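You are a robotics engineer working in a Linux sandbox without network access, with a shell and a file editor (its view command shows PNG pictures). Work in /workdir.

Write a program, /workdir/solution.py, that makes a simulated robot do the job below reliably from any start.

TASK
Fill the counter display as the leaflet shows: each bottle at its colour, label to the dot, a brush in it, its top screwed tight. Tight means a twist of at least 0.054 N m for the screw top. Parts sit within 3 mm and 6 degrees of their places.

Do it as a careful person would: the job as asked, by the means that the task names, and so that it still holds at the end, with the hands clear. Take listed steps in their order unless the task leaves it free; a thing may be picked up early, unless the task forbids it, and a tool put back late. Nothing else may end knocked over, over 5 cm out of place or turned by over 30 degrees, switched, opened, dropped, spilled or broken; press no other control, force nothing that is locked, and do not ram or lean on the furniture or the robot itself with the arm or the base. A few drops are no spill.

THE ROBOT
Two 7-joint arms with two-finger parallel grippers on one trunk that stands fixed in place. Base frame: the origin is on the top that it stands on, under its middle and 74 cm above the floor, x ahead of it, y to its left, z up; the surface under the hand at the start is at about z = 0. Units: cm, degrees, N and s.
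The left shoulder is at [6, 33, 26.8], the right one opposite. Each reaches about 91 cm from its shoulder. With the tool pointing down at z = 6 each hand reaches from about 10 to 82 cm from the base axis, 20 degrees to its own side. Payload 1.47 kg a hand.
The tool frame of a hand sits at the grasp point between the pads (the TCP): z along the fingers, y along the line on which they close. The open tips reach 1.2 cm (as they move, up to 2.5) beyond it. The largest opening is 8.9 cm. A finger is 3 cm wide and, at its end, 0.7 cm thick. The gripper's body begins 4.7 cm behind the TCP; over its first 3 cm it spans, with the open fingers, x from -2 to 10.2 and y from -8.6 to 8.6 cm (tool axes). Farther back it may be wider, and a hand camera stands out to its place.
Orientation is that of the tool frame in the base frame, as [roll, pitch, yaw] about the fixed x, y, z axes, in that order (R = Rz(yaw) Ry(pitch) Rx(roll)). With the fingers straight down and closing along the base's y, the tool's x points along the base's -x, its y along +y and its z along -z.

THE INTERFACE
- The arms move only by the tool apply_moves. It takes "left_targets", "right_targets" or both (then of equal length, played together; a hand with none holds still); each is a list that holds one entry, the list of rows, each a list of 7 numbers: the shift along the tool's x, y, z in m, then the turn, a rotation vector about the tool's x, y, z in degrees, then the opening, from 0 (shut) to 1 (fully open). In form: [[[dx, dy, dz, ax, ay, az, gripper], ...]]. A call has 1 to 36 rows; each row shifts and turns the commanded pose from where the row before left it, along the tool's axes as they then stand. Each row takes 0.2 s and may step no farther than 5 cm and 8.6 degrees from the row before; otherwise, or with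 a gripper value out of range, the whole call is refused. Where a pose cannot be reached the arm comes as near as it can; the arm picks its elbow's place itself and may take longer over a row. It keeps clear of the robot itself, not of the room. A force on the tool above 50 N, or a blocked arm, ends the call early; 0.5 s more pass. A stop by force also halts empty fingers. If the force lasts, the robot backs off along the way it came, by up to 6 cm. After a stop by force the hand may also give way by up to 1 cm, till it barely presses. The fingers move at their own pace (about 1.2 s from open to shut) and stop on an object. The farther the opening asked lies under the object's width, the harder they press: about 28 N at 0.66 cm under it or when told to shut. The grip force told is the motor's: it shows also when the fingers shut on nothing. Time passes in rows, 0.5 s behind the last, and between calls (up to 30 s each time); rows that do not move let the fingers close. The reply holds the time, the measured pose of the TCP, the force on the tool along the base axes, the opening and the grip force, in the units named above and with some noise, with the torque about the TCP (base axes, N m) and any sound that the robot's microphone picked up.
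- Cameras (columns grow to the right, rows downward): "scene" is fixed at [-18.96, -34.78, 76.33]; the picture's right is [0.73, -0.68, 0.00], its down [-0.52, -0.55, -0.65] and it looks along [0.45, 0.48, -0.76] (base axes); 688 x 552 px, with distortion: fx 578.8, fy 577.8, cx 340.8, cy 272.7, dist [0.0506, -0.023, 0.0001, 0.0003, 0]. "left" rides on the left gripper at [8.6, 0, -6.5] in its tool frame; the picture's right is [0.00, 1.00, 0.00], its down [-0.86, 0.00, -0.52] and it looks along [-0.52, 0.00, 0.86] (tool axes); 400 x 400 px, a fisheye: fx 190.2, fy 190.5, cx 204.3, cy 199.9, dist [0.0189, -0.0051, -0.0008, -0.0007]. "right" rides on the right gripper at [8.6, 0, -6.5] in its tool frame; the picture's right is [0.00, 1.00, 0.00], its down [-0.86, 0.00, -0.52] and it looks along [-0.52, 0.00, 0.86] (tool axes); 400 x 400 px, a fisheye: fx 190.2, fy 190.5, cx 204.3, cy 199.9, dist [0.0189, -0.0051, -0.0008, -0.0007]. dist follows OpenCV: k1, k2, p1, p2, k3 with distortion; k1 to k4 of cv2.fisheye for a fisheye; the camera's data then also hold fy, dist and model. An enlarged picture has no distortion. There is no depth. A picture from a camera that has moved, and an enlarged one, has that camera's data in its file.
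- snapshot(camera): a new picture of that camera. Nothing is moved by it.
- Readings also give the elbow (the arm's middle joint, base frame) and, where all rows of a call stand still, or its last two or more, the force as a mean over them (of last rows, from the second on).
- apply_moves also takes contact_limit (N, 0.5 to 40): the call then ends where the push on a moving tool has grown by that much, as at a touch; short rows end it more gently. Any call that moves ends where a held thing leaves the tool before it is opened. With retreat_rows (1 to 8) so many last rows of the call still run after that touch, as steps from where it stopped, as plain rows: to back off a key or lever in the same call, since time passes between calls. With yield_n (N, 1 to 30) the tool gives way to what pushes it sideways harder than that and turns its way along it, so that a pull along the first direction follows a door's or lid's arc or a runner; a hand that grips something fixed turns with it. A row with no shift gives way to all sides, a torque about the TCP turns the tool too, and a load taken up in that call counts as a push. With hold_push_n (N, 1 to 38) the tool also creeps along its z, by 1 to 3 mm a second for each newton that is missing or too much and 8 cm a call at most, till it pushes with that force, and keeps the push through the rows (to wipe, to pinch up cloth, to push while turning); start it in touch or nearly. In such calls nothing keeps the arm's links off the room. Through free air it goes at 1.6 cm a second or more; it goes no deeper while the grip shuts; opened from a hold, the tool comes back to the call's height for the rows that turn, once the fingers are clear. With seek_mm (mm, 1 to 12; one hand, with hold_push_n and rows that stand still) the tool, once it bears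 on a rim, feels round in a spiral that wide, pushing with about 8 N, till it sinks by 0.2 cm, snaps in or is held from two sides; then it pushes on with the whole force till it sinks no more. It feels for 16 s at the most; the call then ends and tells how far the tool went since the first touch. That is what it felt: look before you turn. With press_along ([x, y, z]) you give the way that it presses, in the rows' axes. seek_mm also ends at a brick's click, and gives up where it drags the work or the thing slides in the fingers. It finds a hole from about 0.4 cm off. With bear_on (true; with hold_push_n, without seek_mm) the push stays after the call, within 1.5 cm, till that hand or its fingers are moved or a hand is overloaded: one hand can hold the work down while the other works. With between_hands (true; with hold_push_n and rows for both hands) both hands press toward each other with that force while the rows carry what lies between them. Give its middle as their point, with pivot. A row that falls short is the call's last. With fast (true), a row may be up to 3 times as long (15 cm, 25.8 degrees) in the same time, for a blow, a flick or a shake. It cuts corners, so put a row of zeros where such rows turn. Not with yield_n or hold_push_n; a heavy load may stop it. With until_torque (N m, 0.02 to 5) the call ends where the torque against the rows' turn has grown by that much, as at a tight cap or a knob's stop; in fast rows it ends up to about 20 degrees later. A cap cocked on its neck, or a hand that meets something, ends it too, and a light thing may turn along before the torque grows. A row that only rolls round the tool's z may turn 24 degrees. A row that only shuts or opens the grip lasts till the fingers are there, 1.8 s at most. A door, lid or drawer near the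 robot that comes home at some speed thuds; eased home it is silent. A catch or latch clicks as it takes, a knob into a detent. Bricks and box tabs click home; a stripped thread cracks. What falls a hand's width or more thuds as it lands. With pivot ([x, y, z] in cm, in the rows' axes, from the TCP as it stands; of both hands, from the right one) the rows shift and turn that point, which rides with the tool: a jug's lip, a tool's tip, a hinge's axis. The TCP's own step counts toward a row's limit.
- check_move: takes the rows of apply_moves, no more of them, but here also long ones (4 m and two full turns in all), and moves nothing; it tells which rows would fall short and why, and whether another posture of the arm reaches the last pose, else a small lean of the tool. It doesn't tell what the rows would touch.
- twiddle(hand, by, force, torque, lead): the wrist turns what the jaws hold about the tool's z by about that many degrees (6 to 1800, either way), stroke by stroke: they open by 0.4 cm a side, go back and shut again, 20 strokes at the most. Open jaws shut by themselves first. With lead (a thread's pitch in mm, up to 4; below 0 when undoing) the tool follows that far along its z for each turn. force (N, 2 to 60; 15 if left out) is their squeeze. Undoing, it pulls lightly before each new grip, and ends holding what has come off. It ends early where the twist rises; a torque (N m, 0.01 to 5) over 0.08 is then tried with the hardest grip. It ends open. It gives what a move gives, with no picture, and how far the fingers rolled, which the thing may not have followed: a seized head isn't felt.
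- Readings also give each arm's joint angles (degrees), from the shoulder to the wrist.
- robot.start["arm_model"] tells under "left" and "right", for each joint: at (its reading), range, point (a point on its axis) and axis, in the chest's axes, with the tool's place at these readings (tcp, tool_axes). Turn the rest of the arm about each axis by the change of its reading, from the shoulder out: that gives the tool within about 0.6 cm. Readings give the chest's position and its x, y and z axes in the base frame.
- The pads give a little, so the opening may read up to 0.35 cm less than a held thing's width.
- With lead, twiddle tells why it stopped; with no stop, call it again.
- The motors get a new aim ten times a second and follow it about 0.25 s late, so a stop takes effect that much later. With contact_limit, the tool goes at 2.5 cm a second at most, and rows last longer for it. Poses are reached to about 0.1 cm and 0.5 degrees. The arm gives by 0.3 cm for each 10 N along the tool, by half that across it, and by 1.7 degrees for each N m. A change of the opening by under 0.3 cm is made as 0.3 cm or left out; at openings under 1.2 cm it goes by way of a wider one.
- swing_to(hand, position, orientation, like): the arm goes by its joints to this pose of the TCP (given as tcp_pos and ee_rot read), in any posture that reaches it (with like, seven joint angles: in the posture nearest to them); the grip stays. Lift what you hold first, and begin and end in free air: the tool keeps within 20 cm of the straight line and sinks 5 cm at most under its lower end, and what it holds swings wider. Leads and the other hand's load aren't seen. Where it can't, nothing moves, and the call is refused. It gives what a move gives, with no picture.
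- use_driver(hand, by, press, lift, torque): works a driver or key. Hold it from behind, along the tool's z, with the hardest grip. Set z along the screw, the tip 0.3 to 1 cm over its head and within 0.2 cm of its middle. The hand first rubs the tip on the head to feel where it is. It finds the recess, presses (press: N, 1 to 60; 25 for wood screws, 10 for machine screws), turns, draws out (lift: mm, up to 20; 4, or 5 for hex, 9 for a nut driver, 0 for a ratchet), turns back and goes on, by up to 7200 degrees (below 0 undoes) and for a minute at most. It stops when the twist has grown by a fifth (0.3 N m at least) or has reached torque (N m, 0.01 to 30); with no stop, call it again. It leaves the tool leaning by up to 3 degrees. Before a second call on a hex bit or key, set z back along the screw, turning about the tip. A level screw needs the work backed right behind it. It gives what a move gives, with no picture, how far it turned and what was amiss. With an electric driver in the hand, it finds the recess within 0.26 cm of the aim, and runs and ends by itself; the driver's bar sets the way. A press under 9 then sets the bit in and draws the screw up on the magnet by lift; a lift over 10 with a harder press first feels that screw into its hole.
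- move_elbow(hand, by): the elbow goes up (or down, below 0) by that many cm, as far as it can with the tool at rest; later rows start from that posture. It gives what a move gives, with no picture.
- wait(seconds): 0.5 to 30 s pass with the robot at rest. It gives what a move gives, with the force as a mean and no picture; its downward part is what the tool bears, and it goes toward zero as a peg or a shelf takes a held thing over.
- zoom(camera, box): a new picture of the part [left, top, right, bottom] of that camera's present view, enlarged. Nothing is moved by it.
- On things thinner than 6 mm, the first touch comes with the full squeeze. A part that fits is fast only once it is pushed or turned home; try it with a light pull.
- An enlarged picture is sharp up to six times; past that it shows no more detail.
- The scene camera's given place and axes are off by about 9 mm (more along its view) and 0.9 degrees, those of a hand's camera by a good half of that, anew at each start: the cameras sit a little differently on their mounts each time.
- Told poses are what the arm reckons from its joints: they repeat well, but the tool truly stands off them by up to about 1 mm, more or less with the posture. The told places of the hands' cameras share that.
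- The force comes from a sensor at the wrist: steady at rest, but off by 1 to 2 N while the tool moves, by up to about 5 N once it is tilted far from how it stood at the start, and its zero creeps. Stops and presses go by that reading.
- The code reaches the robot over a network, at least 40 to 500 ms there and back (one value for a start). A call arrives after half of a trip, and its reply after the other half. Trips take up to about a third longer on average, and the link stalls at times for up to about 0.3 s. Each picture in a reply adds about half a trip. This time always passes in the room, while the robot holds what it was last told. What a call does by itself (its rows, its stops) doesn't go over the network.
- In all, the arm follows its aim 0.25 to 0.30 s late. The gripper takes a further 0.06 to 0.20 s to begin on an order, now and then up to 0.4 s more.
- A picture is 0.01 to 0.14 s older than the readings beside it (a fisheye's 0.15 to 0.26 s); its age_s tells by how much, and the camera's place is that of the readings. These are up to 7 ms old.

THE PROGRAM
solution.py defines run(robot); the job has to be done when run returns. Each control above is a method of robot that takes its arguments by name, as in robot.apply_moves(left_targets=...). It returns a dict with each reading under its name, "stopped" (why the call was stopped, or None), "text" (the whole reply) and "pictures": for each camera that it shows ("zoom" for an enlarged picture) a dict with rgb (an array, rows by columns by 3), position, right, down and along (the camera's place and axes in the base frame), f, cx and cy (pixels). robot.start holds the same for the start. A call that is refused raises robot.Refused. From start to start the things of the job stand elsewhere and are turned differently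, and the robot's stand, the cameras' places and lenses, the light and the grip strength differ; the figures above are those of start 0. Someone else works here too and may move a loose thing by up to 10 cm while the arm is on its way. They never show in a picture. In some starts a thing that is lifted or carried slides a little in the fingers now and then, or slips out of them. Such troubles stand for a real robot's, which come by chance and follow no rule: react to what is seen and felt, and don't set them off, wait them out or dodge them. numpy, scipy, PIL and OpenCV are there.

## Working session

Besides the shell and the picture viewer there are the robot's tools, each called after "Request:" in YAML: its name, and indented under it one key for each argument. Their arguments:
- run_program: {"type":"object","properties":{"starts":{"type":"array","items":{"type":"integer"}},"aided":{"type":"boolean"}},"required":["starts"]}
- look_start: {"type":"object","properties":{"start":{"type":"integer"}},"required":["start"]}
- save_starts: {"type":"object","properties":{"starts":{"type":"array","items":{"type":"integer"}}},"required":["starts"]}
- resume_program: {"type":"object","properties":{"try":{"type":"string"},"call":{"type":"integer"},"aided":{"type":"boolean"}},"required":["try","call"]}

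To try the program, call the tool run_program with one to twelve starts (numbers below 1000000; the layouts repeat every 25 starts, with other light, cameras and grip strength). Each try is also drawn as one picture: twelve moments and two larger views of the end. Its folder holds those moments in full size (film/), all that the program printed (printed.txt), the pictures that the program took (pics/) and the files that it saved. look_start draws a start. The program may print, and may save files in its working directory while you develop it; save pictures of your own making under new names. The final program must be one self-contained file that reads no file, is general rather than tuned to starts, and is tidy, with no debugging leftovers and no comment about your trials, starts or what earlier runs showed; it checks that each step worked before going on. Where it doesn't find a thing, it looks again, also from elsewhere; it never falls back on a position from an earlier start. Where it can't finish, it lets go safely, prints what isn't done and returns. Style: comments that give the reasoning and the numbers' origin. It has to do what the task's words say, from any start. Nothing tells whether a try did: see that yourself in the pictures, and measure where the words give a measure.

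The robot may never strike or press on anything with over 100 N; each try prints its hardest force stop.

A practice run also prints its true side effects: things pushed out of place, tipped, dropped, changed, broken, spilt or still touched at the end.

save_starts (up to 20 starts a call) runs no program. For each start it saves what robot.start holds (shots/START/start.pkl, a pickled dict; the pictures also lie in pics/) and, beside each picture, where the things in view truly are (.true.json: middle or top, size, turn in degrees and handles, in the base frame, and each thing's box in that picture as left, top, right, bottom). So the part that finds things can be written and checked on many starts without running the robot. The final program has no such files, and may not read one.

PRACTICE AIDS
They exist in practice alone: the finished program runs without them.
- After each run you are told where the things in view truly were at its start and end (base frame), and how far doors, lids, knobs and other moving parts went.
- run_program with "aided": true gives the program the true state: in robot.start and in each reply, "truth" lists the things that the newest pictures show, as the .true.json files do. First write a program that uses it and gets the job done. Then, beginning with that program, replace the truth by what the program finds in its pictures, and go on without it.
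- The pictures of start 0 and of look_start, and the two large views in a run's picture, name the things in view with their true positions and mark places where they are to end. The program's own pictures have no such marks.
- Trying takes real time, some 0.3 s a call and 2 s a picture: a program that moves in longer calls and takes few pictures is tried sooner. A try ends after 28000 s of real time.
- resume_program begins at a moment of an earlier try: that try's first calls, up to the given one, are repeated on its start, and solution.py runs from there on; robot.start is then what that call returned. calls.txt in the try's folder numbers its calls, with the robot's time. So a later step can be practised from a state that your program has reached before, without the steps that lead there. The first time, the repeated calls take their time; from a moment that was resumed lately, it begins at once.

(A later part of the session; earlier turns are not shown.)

```bash
cd /workdir/src; cat 70_eyes.py 80_plan.py
```

```text
# ======================================================================================
# Looking: where to hold a camera, and what its pictures add to the room
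# ======================================================================================

SIGHT_LINES = [UP] + [level(yaw) * np.cos(np.radians(rise)) + UP * np.sin(np.radians(rise))
                      for rise in (72, 55, 40) for yaw in range(0, 360, 20)]
GOOD_FIT = 0.69     # things fit by 0.75 or more, a riser's leg by 0.65 at most


def from_above(line):
    return np.degrees(np.arccos(min(line[2], 1.0))) / 12


def sight_of(thing):
    """The middle and the radius of a picture in which a thing can be measured."""
    if thing.kind == "card":
        return thing.base.middle, 10
    return thing.pose.at(CORES[thing.kind].mean(axis=0)), 4


class Eyes:
    def __init__(self, room, mover):
        self.room, self.mover = room, mover
        self.forget()

    def forget(self):
        self.survey = []    # whole pictures of the table as it stands now
        self.dot_colours = [[] for _ in DOTS]

    def take_up(self, options, target, skip=(), sight=True):
        """Bring a hand to the best of (cost, (hand, pose)) that sees the target."""
        skip = [*skip, *(thing for thing in self.room.things
                         if Solids(thing.boxes()).distance(target) < 1)]
        obstacles = {hand: self.mover.obstacles(hand, target) for hand in self.room.hands}
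        screens = {hand: self.mover.obstacles(hand, target, skip) for hand in self.room.hands}

        def solve(option):
            hand, pose = option
            if pose.p[2] - 2.5 < TRAVEL_FLOOR + 1:
                return None
            for cost, posture, _ in obstacles[hand].postures([pose], self.mover.balls(hand), 2):
                if not sight or screens[hand].sees(posture, pose.at(hand.mount.place), target):
                    return cost, (hand, posture, pose)
            return None

        options = [(cost + self.mover.cost_of(option[0]), option) for cost, option in options]
        for hand, posture, pose in itertools.islice(ranked(options, solve), 3):
            try:
                self.mover.go(hand, posture, pose, target)
                hand.move(pose, rest=0)
                return hand
            except Trouble as trouble:
                dbg("view failed", trouble)  # DBG
                continue
        return None

    def look_from(self, cameras, target, skip=(), hands=None, sight=True):
        """Hold a camera at the best of (cost, place), with the target clear of the fingers."""
        options = []
        costs, places = vec(*[cost for cost, _ in cameras]), vec(*[p for _, p in cameras])
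        for hand in hands or self.room.hands:
            if norm((target - hand.arm.shoulder)[:2]) > 85:
                continue
            for yaw, tilt in itertools.product(range(0, 360, 30), (10, -15, 35)):
                R = tool_down(yaw, tilt)
                right, down, along = ((target - places) @ R @ CAMERA_AXES).T
                sideways, upward = np.degrees(np.arctan2([right, -down], along))
                # The fingertips come into view 7 degrees under the picture's middle, and
                # the fisheye grows blurred toward its edge.
                cost = costs + (abs(tilt - 10) + np.hypot(sideways, upward)) / 80
                options += [(cost[i], (hand, Pose(places[i] - R @ hand.mount.place, R)))
                            for i in np.flatnonzero((np.abs(sideways) < 30) & (upward > 4)
                                                    & (upward < 38))]
        return self.take_up(options, target, skip, sight)

    def close_up(self, target, radius, cost_of_line, skip=()):
        """An enlarged picture, along the best line of sight that a camera can take up."""
        cameras = [(cost_of_line(line) + more, target + (15 + radius + 8 * more) * line)
                   for line in SIGHT_LINES for more in (0, 1) if cost_of_line(line) < 5]
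        hand = cameras and self.look_from(cameras, target, skip)
        return hand.zoom(target, radius) if hand else None

    def overview(self, x, y, height=38.0, hands=None):
        """Add a whole picture from about this place, looking down."""
        cameras = [(norm(vec(*shift)) / 6, vec(x, y, height) + shift)
                   for shift in itertools.product((0, 6), (-6, 0, 6), (0, 6))]
        hand = self.look_from(cameras, vec(x, y, 0), hands=hands, sight=False)
        return hand and self.add(hand.snapshot())

    def add(self, picture):
        self.survey.append(picture)
        # The walls can't stand nearer than the table reaches.
        points = grid(np.arange(5, 45, 2), np.arange(-120, 121), [0])[:, :, 0]
        seen = points[0, picture.sample(picture.bare, points).mean(axis=0) > 0.25, 1]
        self.room.sides = [min([self.room.sides[0], *seen + 1]),
                           max([self.room.sides[1], *seen - 1])]
        return picture

    def find_display(self, before=None):
        """The display's pose, from anywhere on the table or from near where it was before."""
        y0 = 0 if before is None else before.p[1]
        yaws = range(0, 360, 4) if before is None else before.yaw + np.arange(-60, 61, 3)
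        for x, y in ((30, 0), (30, 25), (30, -25), (15, 15), (15, -15), (40, 0)):
            picture = self.overview(x, y0 + y)
            pose = picture and search_display(picture, vec(22, y0 + y, 0), 32, yaws)
            if pose is not None and before is None:
                return pose
            if pose is not None:
                picture = self.close_up(pose.at((0, 0, DISPLAY_TOP)), 15,
                                        lambda line: from_above(line) / 2 + 2 * line @ pose.R[:, 1],
                                        self.room.things)
                dots = measure_dots(picture, pose, 1.5) if picture else {}
                if len(dots) > 3 and self.are_right(picture, dots):
                    return display_from_dots(dots, pose)
        raise Trouble("the display is not to be seen")

    def are_right(self, picture, dots):
        """A display that was moved by a whole pitch shows other colours at the same places."""
        return all(norm(colour_at(picture, dot + circle(0.4, 0))
                        - np.median(self.dot_colours[k], axis=0)) < 0.4 for k, dot in dots.items())

    def learn_camera(self, hand, display):
        """Fit a camera's mount to the dots.

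        Turning the hand shows where the camera sits beside the tool's axis, two heights
        show how far back, and going along the row shows how it is turned.
        """
        sightings = []
        for along, height, turned in ((-4, 15, -135), (4, 15, -45), (-4, 15, 45), (4, 15, 135),
                                      (-17, 28, 120), (17, 28, 60), (0, 28, -60)):
            middle = display.at((along, 1.5, 0))
            outward = heading(display.p - hand.arm.shoulder)
            options = [(distance / 2 + abs(more) / 10,
                        (hand, Pose(middle + distance * level(outward + way) + UP * height,
                                    tool_down(outward + turned + more))))
                       for distance in (0, 4, 8, 12) for way in (0, -60, 60, 180)
                       for more in (0, -20, 20) if distance or not way]
            if self.take_up(options, display.at((0, 0, DISPLAY_TOP)), sight=False) is None:
                continue
            whole = self.add(hand.snapshot())
            rough = search_display(whole, display.p, 2.5, display.yaw + np.arange(-8, 9, 4))
            picture = hand.zoom(display.at((0, 0, DISPLAY_TOP)), 15)
            if rough is None or picture is None:
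                continue
            for k, dot in measure_dots(picture, rough, 1.5).items():
                sightings.append((picture, k, picture.project(dot)))
                self.dot_colours[k].append(colour_at(picture, dot + circle(0.4, 0)))
        if (len({picture for picture, _, _ in sightings}) < 4
                or len({k for _, k, _ in sightings}) < len(DOTS)):
            raise Trouble(f"the {hand.side} camera saw too few dots")
        display, miss = calibrate(hand.mount, sightings, display)
        dbg("mount", hand.side, hand.mount.place, hand.mount.twist, display.p, display.yaw, len(sightings), round(miss, 3))  # DBG
        if miss > 0.06:
            raise Trouble(f"the {hand.side} camera's views of the dots don't agree")
        return display

    def view(self, picture, thing=None):
        """A picture with all that is known taken out of it, but for one thing."""
        return picture and View(picture, [other for other in self.room.things if other is not thing])

    def examine(self, spot, reach):
        """The unknown small thing within some reach of a spot, or None."""
        spot = self.room.ground(spot)
        target, radius = spot + UP * 1.7, reach + 3
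        views = [self.view(self.close_up(target, radius, from_above))]
        if views[0] is None:
            return None
        score, thing = recognise(views, spot, reach)
        first = unit(views[0].picture.camera.p - spot)
        if score > 0.45 and (score < 0.75 or first[2] < 0.85 or is_toppled(thing)):
            second = self.close_up(target, radius,
                                   lambda line: from_above(line) / 2 + 4 * (line @ first > 0.9))
            views += [self.view(second)] if second else []
            score, thing = recognise(views, spot, reach)
        if score < GOOD_FIT or self.room.ground(thing.middle)[2] != spot[2]:
            return None
        if thing.kind == "bottle":
            thing.colour = polish_colour(views[0].picture, thing)
        for view in views:
            read_marks(view, thing)
        return thing

    def confirm(self, view, thing):
        """Measure a thing again where it is supposed to be."""
        if view is None:
            raise Missing(thing, thing.middle)
        steepness = unit(view.picture.camera.p - thing.middle)[2]
        if thing.kind == "card":
            score, pose = locate_card(view.picture, thing)
        elif thing.kind == "bottle":
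            score, pose = locate([view], thing, [0], 0.2)
        else:
            score, pose = locate([view], thing)
        dbg("confirm", thing.kind, score, pose.p - thing.pose.p, pose.gap(thing.pose)[1], steepness)  # DBG
        # Seen from low down, a thing stands against more than the table.
        if score < (0.55 if steepness > 0.65 else 0.35):
            if thing.has_stayed:
                thing.has_stayed = False
                return
            raise Missing(thing, thing.middle)
        if thing.kind == "bottle":
            # Unless the view is steep, the neck hides the edge that tells how far off it is.
            pose = thing.pose.toward(pose, float(np.clip((steepness - 0.82) / 0.12, 0, 1)))
        elif steepness < 0.65 and thing.kind != "card":
            pose = thing.pose.toward(pose, 0.5)
        thing.pose = pose

    def is_in_seat(self, thing):
        """Look from above whether a brush is in its hole, or the card's rest in its place."""
        picture = self.close_up(*sight_of(thing), from_above)
        thing.has_stayed = False
        try:
            self.confirm(self.view(picture, thing), thing)
        except Missing:
            return False
        return True

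    def study(self, thing):
        """Look at a thing until its label or its open end is known."""
        for _ in range(3):
            if thing.is_oriented:
                return
            normals = vec(*[face.R[:, 2] for face in faces(thing)])[np.isnan(thing.marks)]

            def cost_of_line(line):
                facing = normals @ line
                return 5.5 - 3.5 * np.sum(np.minimum(facing[facing > 0.42], 0.6))

            picture = self.close_up(thing.middle, 4.5, cost_of_line)
            if picture is None:
                return
            read_marks(self.view(picture, thing), thing)
            dbg("marks", thing.kind, thing.marks)  # DBG

    def measure_display(self, hand, near):
        """Set the display's pose from the dots that a hand sees about a place in it."""
        display = self.room.all("display")[0]
        dots = {}
        for x, radius in ((near[0], 9), (0.6 * near[0], 15)):
            picture = hand.zoom(display.pose.at((x, 0.5, DISPLAY_TOP)), radius)
            more = measure_dots(picture, display.pose, 0.8) if picture else {}
            if not self.are_right(picture, more):
                raise Missing(display, display.middle)
            dots.update(more)
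            if len(dots) >= 2:
                break
        if not dots:
            hand.failed_postures.append(hand.posture)
            raise Missing(display, display.middle)
        pose = display_from_dots(dots, display.pose)
        dbg("dots", list(dots), pose.local(display.pose.at(near)) - near, wrap(pose.yaw - display.pose.yaw))  # DBG
        self.room.shift(display, pose)


# ======================================================================================
# Choosing a hand, a grasp and a place
# ======================================================================================

PAD = 1.55      # half a pad's width
HOVER = 7.0     # how far before its work a hand stops to look

# How much wider than a thing the fingers open to come down, and to let go. The latter
# clears the neighbouring pockets.
OPEN = {"bottle": 1.8, "top": 1.5, "brush": 1.3, "card": 2.8}
LET_GO = {"bottle": 0.8, "top": 1.0, "brush": 1.0, "card": 1.3}

# From how high a thing is put down. The card's foot has to pass over the tops in the display.
DESCENT = {"bottle": HOVER, "top": HOVER, "brush": HOVER, "card": 10.0}

# Grips as (lean of the tool from the thing's axis, height of the pads' lowest corner over
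# the thing's foot, how far their other corner reaches past the axis). The heights clear a
# pocket's rim, the table and the rack; the reach clears the table under a lying thing.
GRIPS = {"bottle": [(0, 1.6, PAD)] + [(lean, 1.45, 1.2) for lean in (15, 38, 58, 90)],
         "top": [(0, 1.2, PAD), (38, 0.35, 0.78), (58, 0.35, 0.78), (90, 0.15, 0.78)],
         "brush": [(0, 4.4, PAD), (15, 4.4, 2.45), (30, 4.4, 2.15), (90, 4.4, 0.42),
                   (84, 3.0, 0.45), (84, 1.7, 0.45)],
         "card": [(0, 8.2, PAD)]}
NECK_GRIPS = [(lean, NECK_FROM + 0.15, past)
              for lean, past in ((15, 2.3), (16, 1.0), (26, 1.9), (38, 2.5), (58, 1.7))]
GRASP_YAWS = {"bottle": 45, "top": 15, "brush": 15, "card": 180}    # the step between them

# The most that a posture may cost (an easy one costs under 1). A stop on the table is
# preferred to an awkward posture, where ways are tight and the robot may refuse them.
LIMITS = (2.3, 3.8, 5.3, 7.0, np.inf)


def width_in(kind, grasp):
    """How wide a thing is along the closing line of a grasp."""
    line = np.abs(grasp.R[:, 1])
    if kind in LENGTHS and line[2] > 0.1:
        return LENGTHS[kind] * line[2] + WIDTHS[kind] * norm(line[:2])
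    if kind == "bottle" and grasp.at((0, 0, tip_reach(NECK_WIDTH)))[2] > NECK_FROM:
        return NECK_WIDTH
    return BOTTLE_DIAGONAL if kind == "bottle" and line[:2].min() > 0.5 else WIDTHS[kind]


def gripping(lean, low, past, yaw, sign, width):
    """The tool's pose for a grip, at a yaw and with the camera over or under the fingers."""
    R = tool_down(yaw, sign * lean)
    corner = sign * level(yaw) * (past - 2 * PAD * np.cos(np.radians(lean))) + UP * low
    return Pose(corner + sign * PAD * R[:, 0] - tip_reach(width) * R[:, 2], R)


def grasps(kind, pose, is_cramped):
    """Tool poses in the frame of a thing that stands or lies so, with their costs."""
    for grip, yaw, sign in itertools.product(GRIPS[kind], range(0, 360, GRASP_YAWS[kind]), (1, -1)):
        width = width_in(kind, Pose(R=rot("z", yaw)))
        grasp = gripping(*grip, yaw, sign, width)
        # A top that doesn't stand upright may be taken from its open end as well.
        for each in (grasp, END_FOR_END @ grasp)[:1 + (kind == "top")]:
            if (grip[0] or sign > 0) and is_handy(pose.R @ each.R):
                if not pose.is_upright:
                    yield 2 * (1 + (pose @ each).R[2, 2]), each
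                elif width == WIDTHS[kind]:
                    yield grip[0] / 25, each
    # Close to the robot or the furniture, the broad side of the hand has room only at some
    # yaws. These grasps allow more of them, and serve to take a thing to a better place.
    if kind == "bottle" and pose.is_upright and is_cramped:
        for grip, yaw, sign in itertools.product(NECK_GRIPS, range(0, 360, 15), (1, -1)):
            yield 1 + grip[0] / 25, gripping(*grip, yaw, sign, NECK_WIDTH)
    if kind in LENGTHS and abs(pose.R[2, 2]) < 0.1:
        yield from cross_grasps(kind, pose)


def cross_grasps(kind, pose):
    """A lying thing by its two ends, or askew; then the pads turn it straight as they shut."""
    middle = pose.at((0, 0, LENGTHS[kind] / 2))
    for side, askew, tilt in itertools.product((0, 90, 180, 270), (0, 15, -15, 30, -30),
                                               (0, 25, -25, 45, -45, 58, -58)):
        by_ends = side % 180 > 0
        if by_ends != (askew == 0):
            continue
        R = tool_down(heading(pose.R[:, 2]) + side + askew, tilt)
        # The pads' lowest corner reaches past the axis by as much as in the other grips.
        inside = 0.78 / (abs(R[2, 0]) - R[2, 2])
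        width = width_in(kind, Pose(R=pose.R.T @ R))
        tcp = (middle + (inside - tip_reach(width)) * R[:, 2]
               + np.sign(tilt) * (PAD - inside) * R[:, 0])
        yield 0.5 + abs(tilt) / 60 + abs(askew) / 15, pose.inverse() @ Pose(tcp, R)


def is_handy(R):
    """At the table the pads have to be level, and the fingers to point down by 28 degrees."""
    return abs(R[2, 1]) < 0.05 and R[2, 2] < -0.47


def backed(pose, by=HOVER):
    return pose @ Pose((0, 0, -by))


def lifted(kind, tool):
    """Out of the rack or the rest straight up; off the table, back the way the hand came."""
    return backed(tool, 2.5).raised(1) if kind in ("bottle", "top") else tool.raised(DESCENT[kind])


class Planner:
    """Plans for one thing in the room as it stands, or as if the thing had another pose.

    A thing goes home, to its seat in the display, if some grasp allows that. Else it is
    stood on the open table to be taken anew. If even that can't be done, it is first
    shifted to a better place; a top that stands on its head has to lie in between.
    """

    def __init__(self, room, mover, thing, seat, pose=None):
        self.room, self.mover, self.thing, self.seat = room, mover, thing, seat
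        self.kind, self.pose = thing.kind, pose or thing.pose
        self.display = room.all("display")[0].pose
        self.known = {}

    def goals(self):
        goals = ["home"] if self.thing.is_oriented else []
        goals += ["stand"] if self.kind in ("bottle", "top") else []
        goals += ["lie"] if self.pose.is_inverted else []
        return goals + ([] if self.pose.is_upright else ["shift"])

    def remember(self, name, pose, find):
        key = (name, *np.round(pose.p, 1), *np.round(pose.R, 2).ravel())
            self.known[key] = find()

    def homes(self):
        """Poses in the display; a round thing may sit at any yaw."""
        yaws = range(0, 360, 30) if self.kind in ("top", "brush") else [0]
        places = [(0.0, self.display @ upright(self.seat, yaw)) for yaw in yaws]
        if self.kind == "card":     # both of its faces bear the same print
            places.append((5.0, self.display @ upright(self.seat, 180)))
        return places

    def free_places(self, stance):
        """Poses on the open table, best within both arms' easy reach."""
        points = grid(np.arange(13, 43, 3), np.arange(-45, 46, 3), [3]).reshape(-1, 3)
        others = [thing for thing in self.room.things if thing is not self.thing]
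        solids = Solids(FIXTURES + [box for thing in others for box in thing.boxes()])
        air = np.minimum(solids.distance(points), self.room.furniture.distance(points))
        reach = vec(*[norm((points - hand.arm.shoulder)[:, :2]) for hand in self.room.hands])
        way = norm((points - self.pose.p)[:, :2])
        cost = (np.maximum(9 - air, 0) / 3 + way / 60 + np.maximum(reach.max(axis=0) - 58, 0) / 8
                + np.maximum(28 - reach.min(axis=0), 0) / 5)
        cost[air < 3.5] = np.inf
        if self.pose.is_upright:
            cost[way < 4] = np.inf
        places = []
        while len(places) < 180 and np.isfinite(cost.min()):
            best = points[cost.argmin()]
            places += [(cost.min(), upright(best * (1, 1, 0), yaw) @ stance)
                       for yaw in range(0, 360, 30)]
            cost[norm(points - best) < 7] = np.inf
        return places

    def places(self, goal):
        if goal in ("home", "screw"):
            return self.homes()
        middle = self.pose.at(CORES[self.kind].mean(axis=0))
        stance = {"stand": Pose(), "lie": LYING.get(self.kind),
                  "shift": self.pose.shifted(-self.room.ground(middle))}[goal]
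        return self.remember(("places", goal), self.pose, lambda: self.free_places(stance))

    def leads_on(self, place, goal, limit):
        """Whether the thing can make its next move from this place, with some ease to spare."""
        if goal == "home":
            return True
        if self.kind == "top" and goal == "stand":
            place = upright(place.p)
        planner = Planner(self.room, self.mover, self.thing, self.seat, place)
        planner.known = self.known
        onward = "home" if place.is_upright or self.kind == "brush" else "stand"
        onward = "lie" if place.is_inverted else onward
        return self.remember(("onward", limit), place,
                             lambda: any(planner.takes(onward, limit - 0.3, hasty=True)))

    def reach(self, hand, path, opening):
        """The obstacles, and the best cost and posture for a way down to a tool's pose and up."""
        obstacles = self.remember(hand, Pose(path[1].p.round()), lambda: self.mover.obstacles(
            hand, path[1].p, [self.thing]))
        postures = obstacles.postures(path, hand_balls(opening))
        return (obstacles, *postures[0][:2]) if postures else (obstacles, np.nan, None)

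    def reach_to_take(self, hand, grasp):
        tool = self.pose @ grasp
        path = [backed(tool), tool, lifted(self.kind, tool)]
        return self.reach(hand, path, width_in(self.kind, grasp) + OPEN[self.kind])[1:]

    def reach_to_put(self, hand, grasp, place, goal):
        tool, width = place @ grasp, width_in(self.kind, grasp)
        over = backed(tool) if goal == "screw" else tool.raised(DESCENT[self.kind])
        path = [over, tool, backed(tool)]
        obstacles, cost, posture = self.reach(hand, path, width + LET_GO[self.kind])
        if posture is not None and goal in ("home", "screw"):
            balls = hand_balls(width)
            if goal == "home":
                balls = with_load(balls, self.kind, grasp.inverse())
            seen = obstacles.dots_in_sight(self.display, path[0], balls)
            cost += 1.0 / seen if seen else np.nan
        if np.isfinite(cost) and goal == "screw":
            # A top is screwed on by turning the hand about it, best in few strokes.
            down = hand.arm.follow(posture[None], tool, 8)[0]
            back, forth = (obstacles.free_roll(down, way) for way in (-1, 1))
            cost += 150 / (back + forth) - forth / 300 if back + forth >= 45 else np.nan
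        return cost, posture

    def serves(self, grasp, goal):
        """The display takes only a plain grasp; an askew one is too unsure to stand a thing."""
        if goal in ("home", "screw"):
            return width_in(self.kind, grasp) == WIDTHS[self.kind] and grasp.R[2, 2] < 0.1
        return goal == "shift" or not (self.kind in LENGTHS and 0.1 < abs(grasp.R[2, 1]) < 0.9)

    def puts(self, hand, grasp, goal, limit=np.inf, hasty=False):
        """Each (cost, posture, place) that puts the thing down with this grasp, the best first."""
        def solve(option):
            cost, place = option
            more, posture = self.remember((hand, goal), place @ grasp,
                                          lambda: self.reach_to_put(hand, grasp, place, goal))
            return (more, (cost + more, posture, place)) if more <= limit else None

        places = self.places(goal) if self.serves(grasp, goal) else []
        options = [(cost, (cost, place)) for cost, place in places
                   if goal in ("home", "screw") or is_handy(place.R @ grasp.R)]
        usual = {"home": 0.7, "screw": -1}.get(goal, 1.5)
        return ranked(options, solve, np.inf if hasty else usual)

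    def takes(self, goal, limit, hasty=False):
        """Each (hand, posture, grasp) with which the thing can be put at a goal, the best first."""
        def solve(option):
            hand, grasp = option
            cost, posture = self.remember((hand, "take"), self.pose @ grasp,
                                          lambda: self.reach_to_take(hand, grasp))
            for more, _, _ in self.puts(hand, grasp, goal, limit, hasty) if cost <= limit else ():
                return cost + more, (hand, posture, grasp)
            return None

        options = [(cost + self.mover.cost_of(hand), (hand, grasp))
                   for cost, grasp in grasps(self.kind, self.pose, limit > LIMITS[0])
                   if self.serves(grasp, goal) for hand in self.room.hands]
        return ranked(options, solve, np.inf if hasty else 0.5)

    def best_put(self, hand, grasp, goal, limit):
        """The best (posture, place) from which the thing can go on, or None."""
        for _, posture, place in itertools.islice(self.puts(hand, grasp, goal, limit), 30):
            if self.leads_on(place, goal, limit):
                return posture, place
        return None

    def best_take(self):
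        for limit, goal in itertools.product(LIMITS, self.goals()):
            for hand, posture, grasp in itertools.islice(self.takes(goal, limit), 6):
                if self.best_put(hand, grasp, goal, limit):
                    dbg("plan", goal, limit)  # DBG
                    return hand, posture, grasp
        return None

    def best_screwing(self):
        """(hand, posture, place, grasp) to turn a top; the hand leans only where it must."""
        def solve(option):
            hand, grasp = option
            for cost, posture, place in self.puts(hand, grasp, "screw"):
                return cost, (hand, posture, place, grasp)
            return None

        # With the TCP on the top's axis, a push down adds nothing to the twist that is read.
        tcp = UP * (GRIPS["top"][0][1] + tip_reach(TOP_WIDTH))
        options = [(self.mover.cost_of(hand) + cost, (hand, Pose(tcp, tool_down(0, lean))))
                   for hand in self.room.hands
                   for cost, lean in ((0, 0), (1.2, 15), (1.2, -15), (1.5, 30), (1.5, -30))]
        return next(ranked(options, solve), None)
```

```bash
cd /workdir/src; cat 85_work.py
```

```text
# ======================================================================================
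# Taking and putting
# ======================================================================================

# Where a thing's foot sits in the display, and how high above that it would meet the rim
# which it has to pass: a pocket's, a neck's, a brush's head or the slot's.
SEAT_HEIGHTS = {"bottle": 1.2, "brush": 1.9, "top": 5.5}
RIMS = {"bottle": 1.0, "brush": 4.2, "top": 1.6, "card": DISPLAY_TOP - SLOT[2]}
SLIDE = 1.0     # room for a load that has slid down in the fingers

# The task asks for 0.054 N m, and the torque reads to 0.015. The thread runs freely for
# nearly two turns; then its twist rises to 0.1 within 25 degrees, where it bottoms out.
SNUG, TIGHT = 0.03, 0.075


def seat_of(kind, k):
    return SLOT if kind == "card" else vec(*POCKETS[k][:2], SEAT_HEIGHTS[kind])


def tries(spread, pitch, count):
    """Shifts along two axes, the likeliest first for errors of this spread."""
    steps = pitch * np.arange(-8, 9)
    shifts = grid(steps, steps).reshape(-1, 2)
    return shifts[np.argsort(norm(shifts / spread), kind="stable")[:count]]


class Worker:
    def __init__(self, room, mover, eyes):
        self.room, self.mover, self.eyes = room, mover, eyes

    def grasp(self, hand, thing, tool):
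        """From over a thing, go down and shut the fingers on it."""
        hand.width = width_in(thing.kind, thing.pose.inverse() @ tool)
        hand.move(backed(tool, HOVER - 2), rest=0)
        if hand.move(tool, contact_limit=5) and hand.pose.gap(tool)[0] > 0.3:
            hand.move(backed(tool), rest=0)
            raise Missing(thing, thing.middle)
        # A thing that is held over its edges may turn onto its faces.
        hand.grip(min(WIDTHS[thing.kind], hand.width) - 0.8)
        dbg("gripped", thing.kind, hand.side, hand.opening, tool.local(hand.pose.p))  # DBG
        if hand.is_empty or hand.opening > hand.width + 0.3:
            hand.grip(hand.width + OPEN[thing.kind])
            hand.move(backed(tool), rest=0)
            raise Missing(thing, thing.middle)
        # The pads centre the thing between them, but along them it stays where it was.
        hand.hold = (tool.inverse() @ thing.pose).shifted(-tool.local(hand.pose.p) * (1, 0, 1))
        hand.load, hand.has_missed = thing, False

    def take(self, thing, hand, posture, grasp):
        """Pick a thing up, unless the last look shows it turned otherwise than it seemed."""
        hand.grip(width_in(thing.kind, grasp) + OPEN[thing.kind])
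        self.mover.go(hand, posture, backed(thing.pose @ grasp), thing.middle)
        hand.move(backed(thing.pose @ grasp), rest=0)
        view = self.eyes.view(hand.zoom(*sight_of(thing)), thing)
        try:
            self.eyes.confirm(view, thing)
            if read_marks(view, thing):
                dbg("turned otherwise")  # DBG
                return
            tool = thing.pose @ grasp
            hand.check_reach(backed(tool), tool, lifted(thing.kind, tool))
            self.grasp(hand, thing, tool)
        except Missing:
            hand.failed_postures.append(posture)
            raise
        hand.move(lifted(thing.kind, tool), step=2.5, rest=0)
        hand.zoom(hand.pose.at(hand.hold.at(CORES[thing.kind].mean(axis=0))), 3.5)  # DBG

    @staticmethod
    def let_go(hand, kind):
        hand.load = None
        hand.grip(hand.width + LET_GO[kind])
        hand.aim = hand.pose
        hand.move(backed(hand.aim, 3), step=1.5, rest=0)
        hand.move(backed(hand.aim, HOVER - 3), rest=0)

    def carry(self, hand, posture, place):
        """Bring the load over a place; gives the tool's pose for that place."""
        tool = place @ hand.hold.inverse()
        self.mover.go(hand, posture, tool.raised(DESCENT[hand.load.kind]), tool.p)
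        hand.move(tool.raised(DESCENT[hand.load.kind]), rest=0)
        hand.check_reach(tool, backed(tool))
        hand.zoom(hand.pose.at(hand.hold.at(CORES[hand.load.kind].mean(axis=0))), 3.5)  # DBG
        return tool

    @staticmethod
    def touch_down(hand, tool, rim=0.0, limit=3.0, step=0.18):
        """Go down to just under a pose, slowly from where the load may meet a rim.

        Gives how far over the pose the hand has stopped.
        """
        slow_from = tool.raised(rim + SLIDE)
        if hand.aim.p[2] < slow_from.p[2] + 0.1 or not hand.move(slow_from, step=0.5, rest=0,
                                                                 contact_limit=4):
            hand.move(tool.raised(-0.5), step=step, contact_limit=limit)
        return hand.pose.p[2] - tool.p[2]

    def set_down(self, hand, posture, place):
        thing = hand.load
        height = self.touch_down(hand, self.carry(hand, posture, place))
        dbg("set down", thing.kind, height, hand.reading("wrist_force"))  # DBG
        thing.pose = place
        self.let_go(hand, thing.kind)

    def insert(self, hand, posture, place, k):
        """Put the load into the display, which is measured again from right over the place."""
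        thing, display = hand.load, self.room.all("display")[0]
        seat = display.pose.inverse() @ place
        self.carry(hand, posture, place)
        self.eyes.measure_display(hand, seat.p)
        place = display.pose @ seat
        over = (place @ hand.hold.inverse()).raised(DESCENT[thing.kind])
        hand.move(over, rest=0)
        try:
            {"bottle": self.sink_in, "brush": self.dip_in, "top": self.cap,
             "card": self.slot_in}[thing.kind](hand, place)
        except Trouble:
            hand.has_missed = True
            hand.move(hand.aim.raised(over.p[2] - hand.aim.p[2]), rest=0)
            raise
        thing.pose, thing.base, thing.home, thing.troubles = place, display, k, 0
        self.let_go(hand, thing.kind)

    def tighten(self, top, hand, posture, place, grasp):
        """Take hold from above of a top that sits on its bottle, and screw it on."""
        display = self.room.all("display")[0]
        seat = display.pose.inverse() @ place
        hand.grip(TOP_WIDTH + LET_GO["top"])
        self.mover.go(hand, posture, backed(place @ grasp), place.p)
        self.eyes.measure_display(hand, seat.p)
        top.pose = display.pose @ seat
        hand.check_reach(backed(top.pose @ grasp), top.pose @ grasp)
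        self.grasp(hand, top, top.pose @ grasp)
        hand.load = None    # the bottle bears it
        wrist = Wrist(hand, self.mover.obstacles(hand, skip=[top]), grasp)
        try:
            top.is_tight = wrist.screw()
        finally:
            hand.grip(TOP_WIDTH + LET_GO["top"])
            wrist.roll(-wrist.angle)    # the way up is known to be free from there
            self.let_go(hand, "top")
        if not top.is_tight:
            raise Trouble("a top doesn't get tight")

    @staticmethod
    def ease_in(hand, deep_enough):
        """Get a load off the rim on which it rests; tells if the tool has sunk to a height.

        A push alone may do that, and a spiral after it would only drag the display.
        """
        for _ in range(4):
            before = hand.pose.p[2]
            hand.press(8)
            dbg("  pressed", hand.pose.p[2] - deep_enough, hand.reading("wrist_force"))  # DBG
            if before - hand.pose.p[2] < 0.15 or hand.reading("wrist_force")[2] > 5.5:
                break
        if hand.pose.p[2] > deep_enough:
            hand.press(5, seek_mm=5)
            dbg("  sought", hand.pose.p[2] - deep_enough, hand.reading("wrist_force"))  # DBG
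        height = hand.pose.p[2]
        hand.press(3)
        return height <= deep_enough

    def sink_in(self, hand, place):
        """A bottle that lands on its pocket's rim has to sink by the pocket's depth."""
        tool = place @ hand.hold.inverse()
        height = self.touch_down(hand, tool, RIMS["bottle"])
        dbg("feel bottle", height)  # DBG
        if height > 0.6 and not self.ease_in(hand, hand.pose.p[2] - 0.55):
            raise Trouble("the bottle doesn't go into its pocket")

    def dip_in(self, hand, place):
        """A brush is too slender to feel round with: where it lands, try a little beside it."""
        tool = place @ hand.hold.inverse()
        # The pads fix the brush's place across them; along them it is known less well.
        along_pads = np.cross(tool.R[:, 1], UP)
        for along, across in tries((1.0, 0.55), 0.25, 19):
            aim = tool.shifted(along * along_pads + across * tool.R[:, 1])
            hand.move(aim.raised(RIMS["brush"] + SLIDE), rest=0)
            height = self.touch_down(hand, aim, RIMS["brush"], step=0.35)
            dbg("feel brush", along, across, height)  # DBG
            if height < 1.2:
                return
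            hand.move(aim.raised(RIMS["brush"] + SLIDE), rest=0)
        raise Trouble("the brush doesn't go into the bottle")

    def cap(self, hand, place):
        """Get a top over the brush's head and onto the neck.

        The thread takes hold at once, so that lifting the top then would pull the bottle out.
        To be sure of each height, a touch on the head first tells how far the top has slid.
        """
        tool = place @ hand.hold.inverse()
        beside = tool.shifted(0.8 * tool.R[:, 1])
        hand.move(beside.raised(HOVER - 1), rest=0)
        slid = self.touch_down(hand, beside.raised(RIMS["top"]))
        if slid < -0.4:
            raise Trouble("the top meets no brush's head")
        tool = tool.raised(slid)
        hand.move(hand.aim.raised(0.5), tool.raised(RIMS["top"] + 0.5))
        self.touch_down(hand, tool, RIMS["top"])
        dbg("feel top", slid, hand.pose.p[2] - tool.p[2])  # DBG
        # Once it is past the head, that guides it onto the neck.
        if not self.ease_in(hand, tool.p[2] + 0.9):
            raise Trouble("the top doesn't go over the brush's head")

    def slot_in(self, hand, place):
        """The slot is only 0.1 cm wider and longer than the card, so one corner goes in first.

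        With that corner drawn against the slot's end, the other one just clears the rim.
        """
        rim, half = place.raised(RIMS["card"]), vec(CARD_LENGTH / 2, 0, 0)

        def tool(end, lean, inset, across, depth, yaw=0.0):
            """One corner leads by a lean, so far from its end of the slot and under the rim."""
            corner = Pose(end * half + (-end * inset, across, -depth),
                          rot("z", yaw) @ rot("y", end * lean))
            return rim @ corner @ Pose(-end * half) @ hand.hold.inverse()

        def corner(end):
            return rim.local((hand.pose @ hand.hold).at(end * half))

        # Touching the display beside the slot tells how the card now sits in the fingers.
        end = np.sign(hand.hold.R[0, 0])
        hand.move(tool(-end, 6, 0, 0.7, -8), rest=0)
        heights = {}
        for each in (-end, end):
            hand.move(tool(each, 6, 0, 0.7, -SLIDE - 0.8), rest=0)
            hand.move(tool(each, 6, 0, 0.7, 1.3), step=0.1, contact_limit=1.5)
            heights[each] = corner(each)[2]
            hand.move(hand.aim.raised(1.0), rest=0)
        droop = np.degrees((heights[1] - heights[-1]) / CARD_LENGTH)
        dbg("card heights", heights, droop)  # DBG
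        hand.hold = hand.hold @ Pose((0, 0, -(heights[1] + heights[-1]) / 2), rot("y", droop))

        # The joints stick and slip by as much as the slot's play, so each dab goes where the
        # slot is likeliest after the places that the earlier ones have really met.
        places = np.arange(-0.6, 0.6, 0.01)
        odds = np.exp(-np.abs(places) / 0.15)
        for _ in range(40):
            across = places[ndimage.gaussian_filter1d(odds, 3).argmax()]
            hand.move(tool(end, 6, 1.5, across, -0.35), rest=0)
            hand.move(tool(end, 6, 1.5, across, 0.5), step=0.08, contact_limit=1.5)
            dbg("corner", across, corner(end))  # DBG
            if corner(end)[2] < -0.3:
                across = corner(end)[1]
                break
            odds[np.abs(places - corner(end)[1]) < 0.04] *= 0.2
            odds[np.abs(places - across) < 0.04] *= 0.8
            hand.move(tool(end, 6, 1.5, across, -0.35), rest=0)
        else:
            raise Trouble("the card's corner doesn't find the slot")
        if not hand.move(tool(end, 6, -1.2, across, 0.5), step=0.08, contact_limit=2):
            raise Trouble("the card's corner doesn't find the slot's end")
        wall = CARD_LENGTH / 2 - end * corner(end)[0]
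        dbg("wall", wall, corner(end), hand.reading("wrist_force"))  # DBG
        for press, yaw in ((0.12, 0), (0.2, 0), (0.15, 0.4), (0.15, -0.4), (0.3, 0)):
            hand.move(tool(end, 3.5, wall - press, across, 0.5, yaw), angle=1.0)
            dbg("  pressed", hand.reading("wrist_force"), hand.reading("ft_torque"))  # DBG
            hand.move(tool(end, 0, wall - press, across, 0.5, yaw), angle=0.25, contact_limit=3.5)
            dbg("level", press, yaw, corner(end), corner(-end), hand.reading("wrist_force"), hand.reading("ft_torque"))  # DBG
            if corner(-end)[2] < -0.3:
                hand.move(tool(end, 0, wall, across, 0.6, yaw))
                height = self.touch_down(hand, tool(end, 0, wall, across, RIMS["card"], yaw), 0, 5, 0.12)
                dbg("card down", height, hand.reading("wrist_force"), hand.reading("ft_torque"))  # DBG
                if height < 0.2:
                    return
        raise Trouble("the card doesn't go down into the slot")


class Wrist:
    """Turns a hand about a top that it holds from above."""

    def __init__(self, hand, obstacles, grasp):
        self.hand, self.obstacles = hand, obstacles
        self.angle = 0.0    # how far it has turned, all strokes summed
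        self.down = -UP @ grasp.R   # the top's axis in the tool frame

    def twist(self):
        return float(self.hand.reading("ft_torque")[2])

    def stroke(self, by):
        return [self.hand.aim @ Pose(R=turn(angle * self.down))
                for angle in np.linspace(0, by, 2 + int(abs(by) // 120))[1:]]

    def room(self, way):
        room = self.obstacles.free_roll(self.hand.posture, way)
        while room > 0 and not self.hand.reaches(*self.stroke(way * room)):
            room -= 15 * (1 + room // 90)
        return max(room, 0)

    def roll(self, by, angle=None, **how):
        """Only rows that roll about the tool's own axis may be longer than usual."""
        start = self.hand.pose
        try:
            angle = angle or (23.5 if self.down[2] > 0.999 else 8.0)
            return self.hand.move(*self.stroke(by), angle=angle, **how)
        finally:
            self.angle += by + wrap(rotvec(start.R.T @ self.hand.pose.R) @ self.down - by)

    def screw(self):
        """Turn the top stroke by stroke, and at last by small steps. Tells if it got tight."""
        self.roll(0, rest=4)
        slack, end, turned = self.twist(), self.room(1), 0.0
        twists = None   # those read after each small step, once a stroke has met resistance
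        while turned < 1000 and len(twists or []) < 12:
            if end - self.angle < 10:
                self.hand.grip(TOP_WIDTH + LET_GO["top"])
                end, room = self.angle, self.room(-1)
                if room < 30:
                    return False
                self.roll(-room, rest=4)
                slack = self.twist()
                self.hand.grip(TOP_WIDTH - 0.8)
            before = self.angle
            if twists is None:
                # A light push follows the thread. The arm runs on for a quarter of a second
                # after a stop, so it turns slowly.
                if self.roll(min(end - self.angle, 165), angle=5.0, rest=0, until_torque=0.05,
                             hold_push_n=3, press_along=self.down.tolist()):
                    twists = [0.0]
            else:
                self.roll(4.0, rest=3)
                twists.append(self.twist() - slack)
                if np.mean(twists[-2:]) > TIGHT:
                    dbg("screw tight", turned, np.array(twists))  # DBG
                    # The twist has turned the bottle to the end of its play in the pocket.
                    self.roll(-4.0)
                    return True
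                if len(twists) > 5 and max(twists[-3:]) < SNUG:
                    dbg("screw false alarm", turned, np.array(twists))  # DBG
                    twists = None
            turned += max(self.angle - before, 2.0)
        dbg("screw fails", turned, np.array(twists or []))  # DBG
        return False
```

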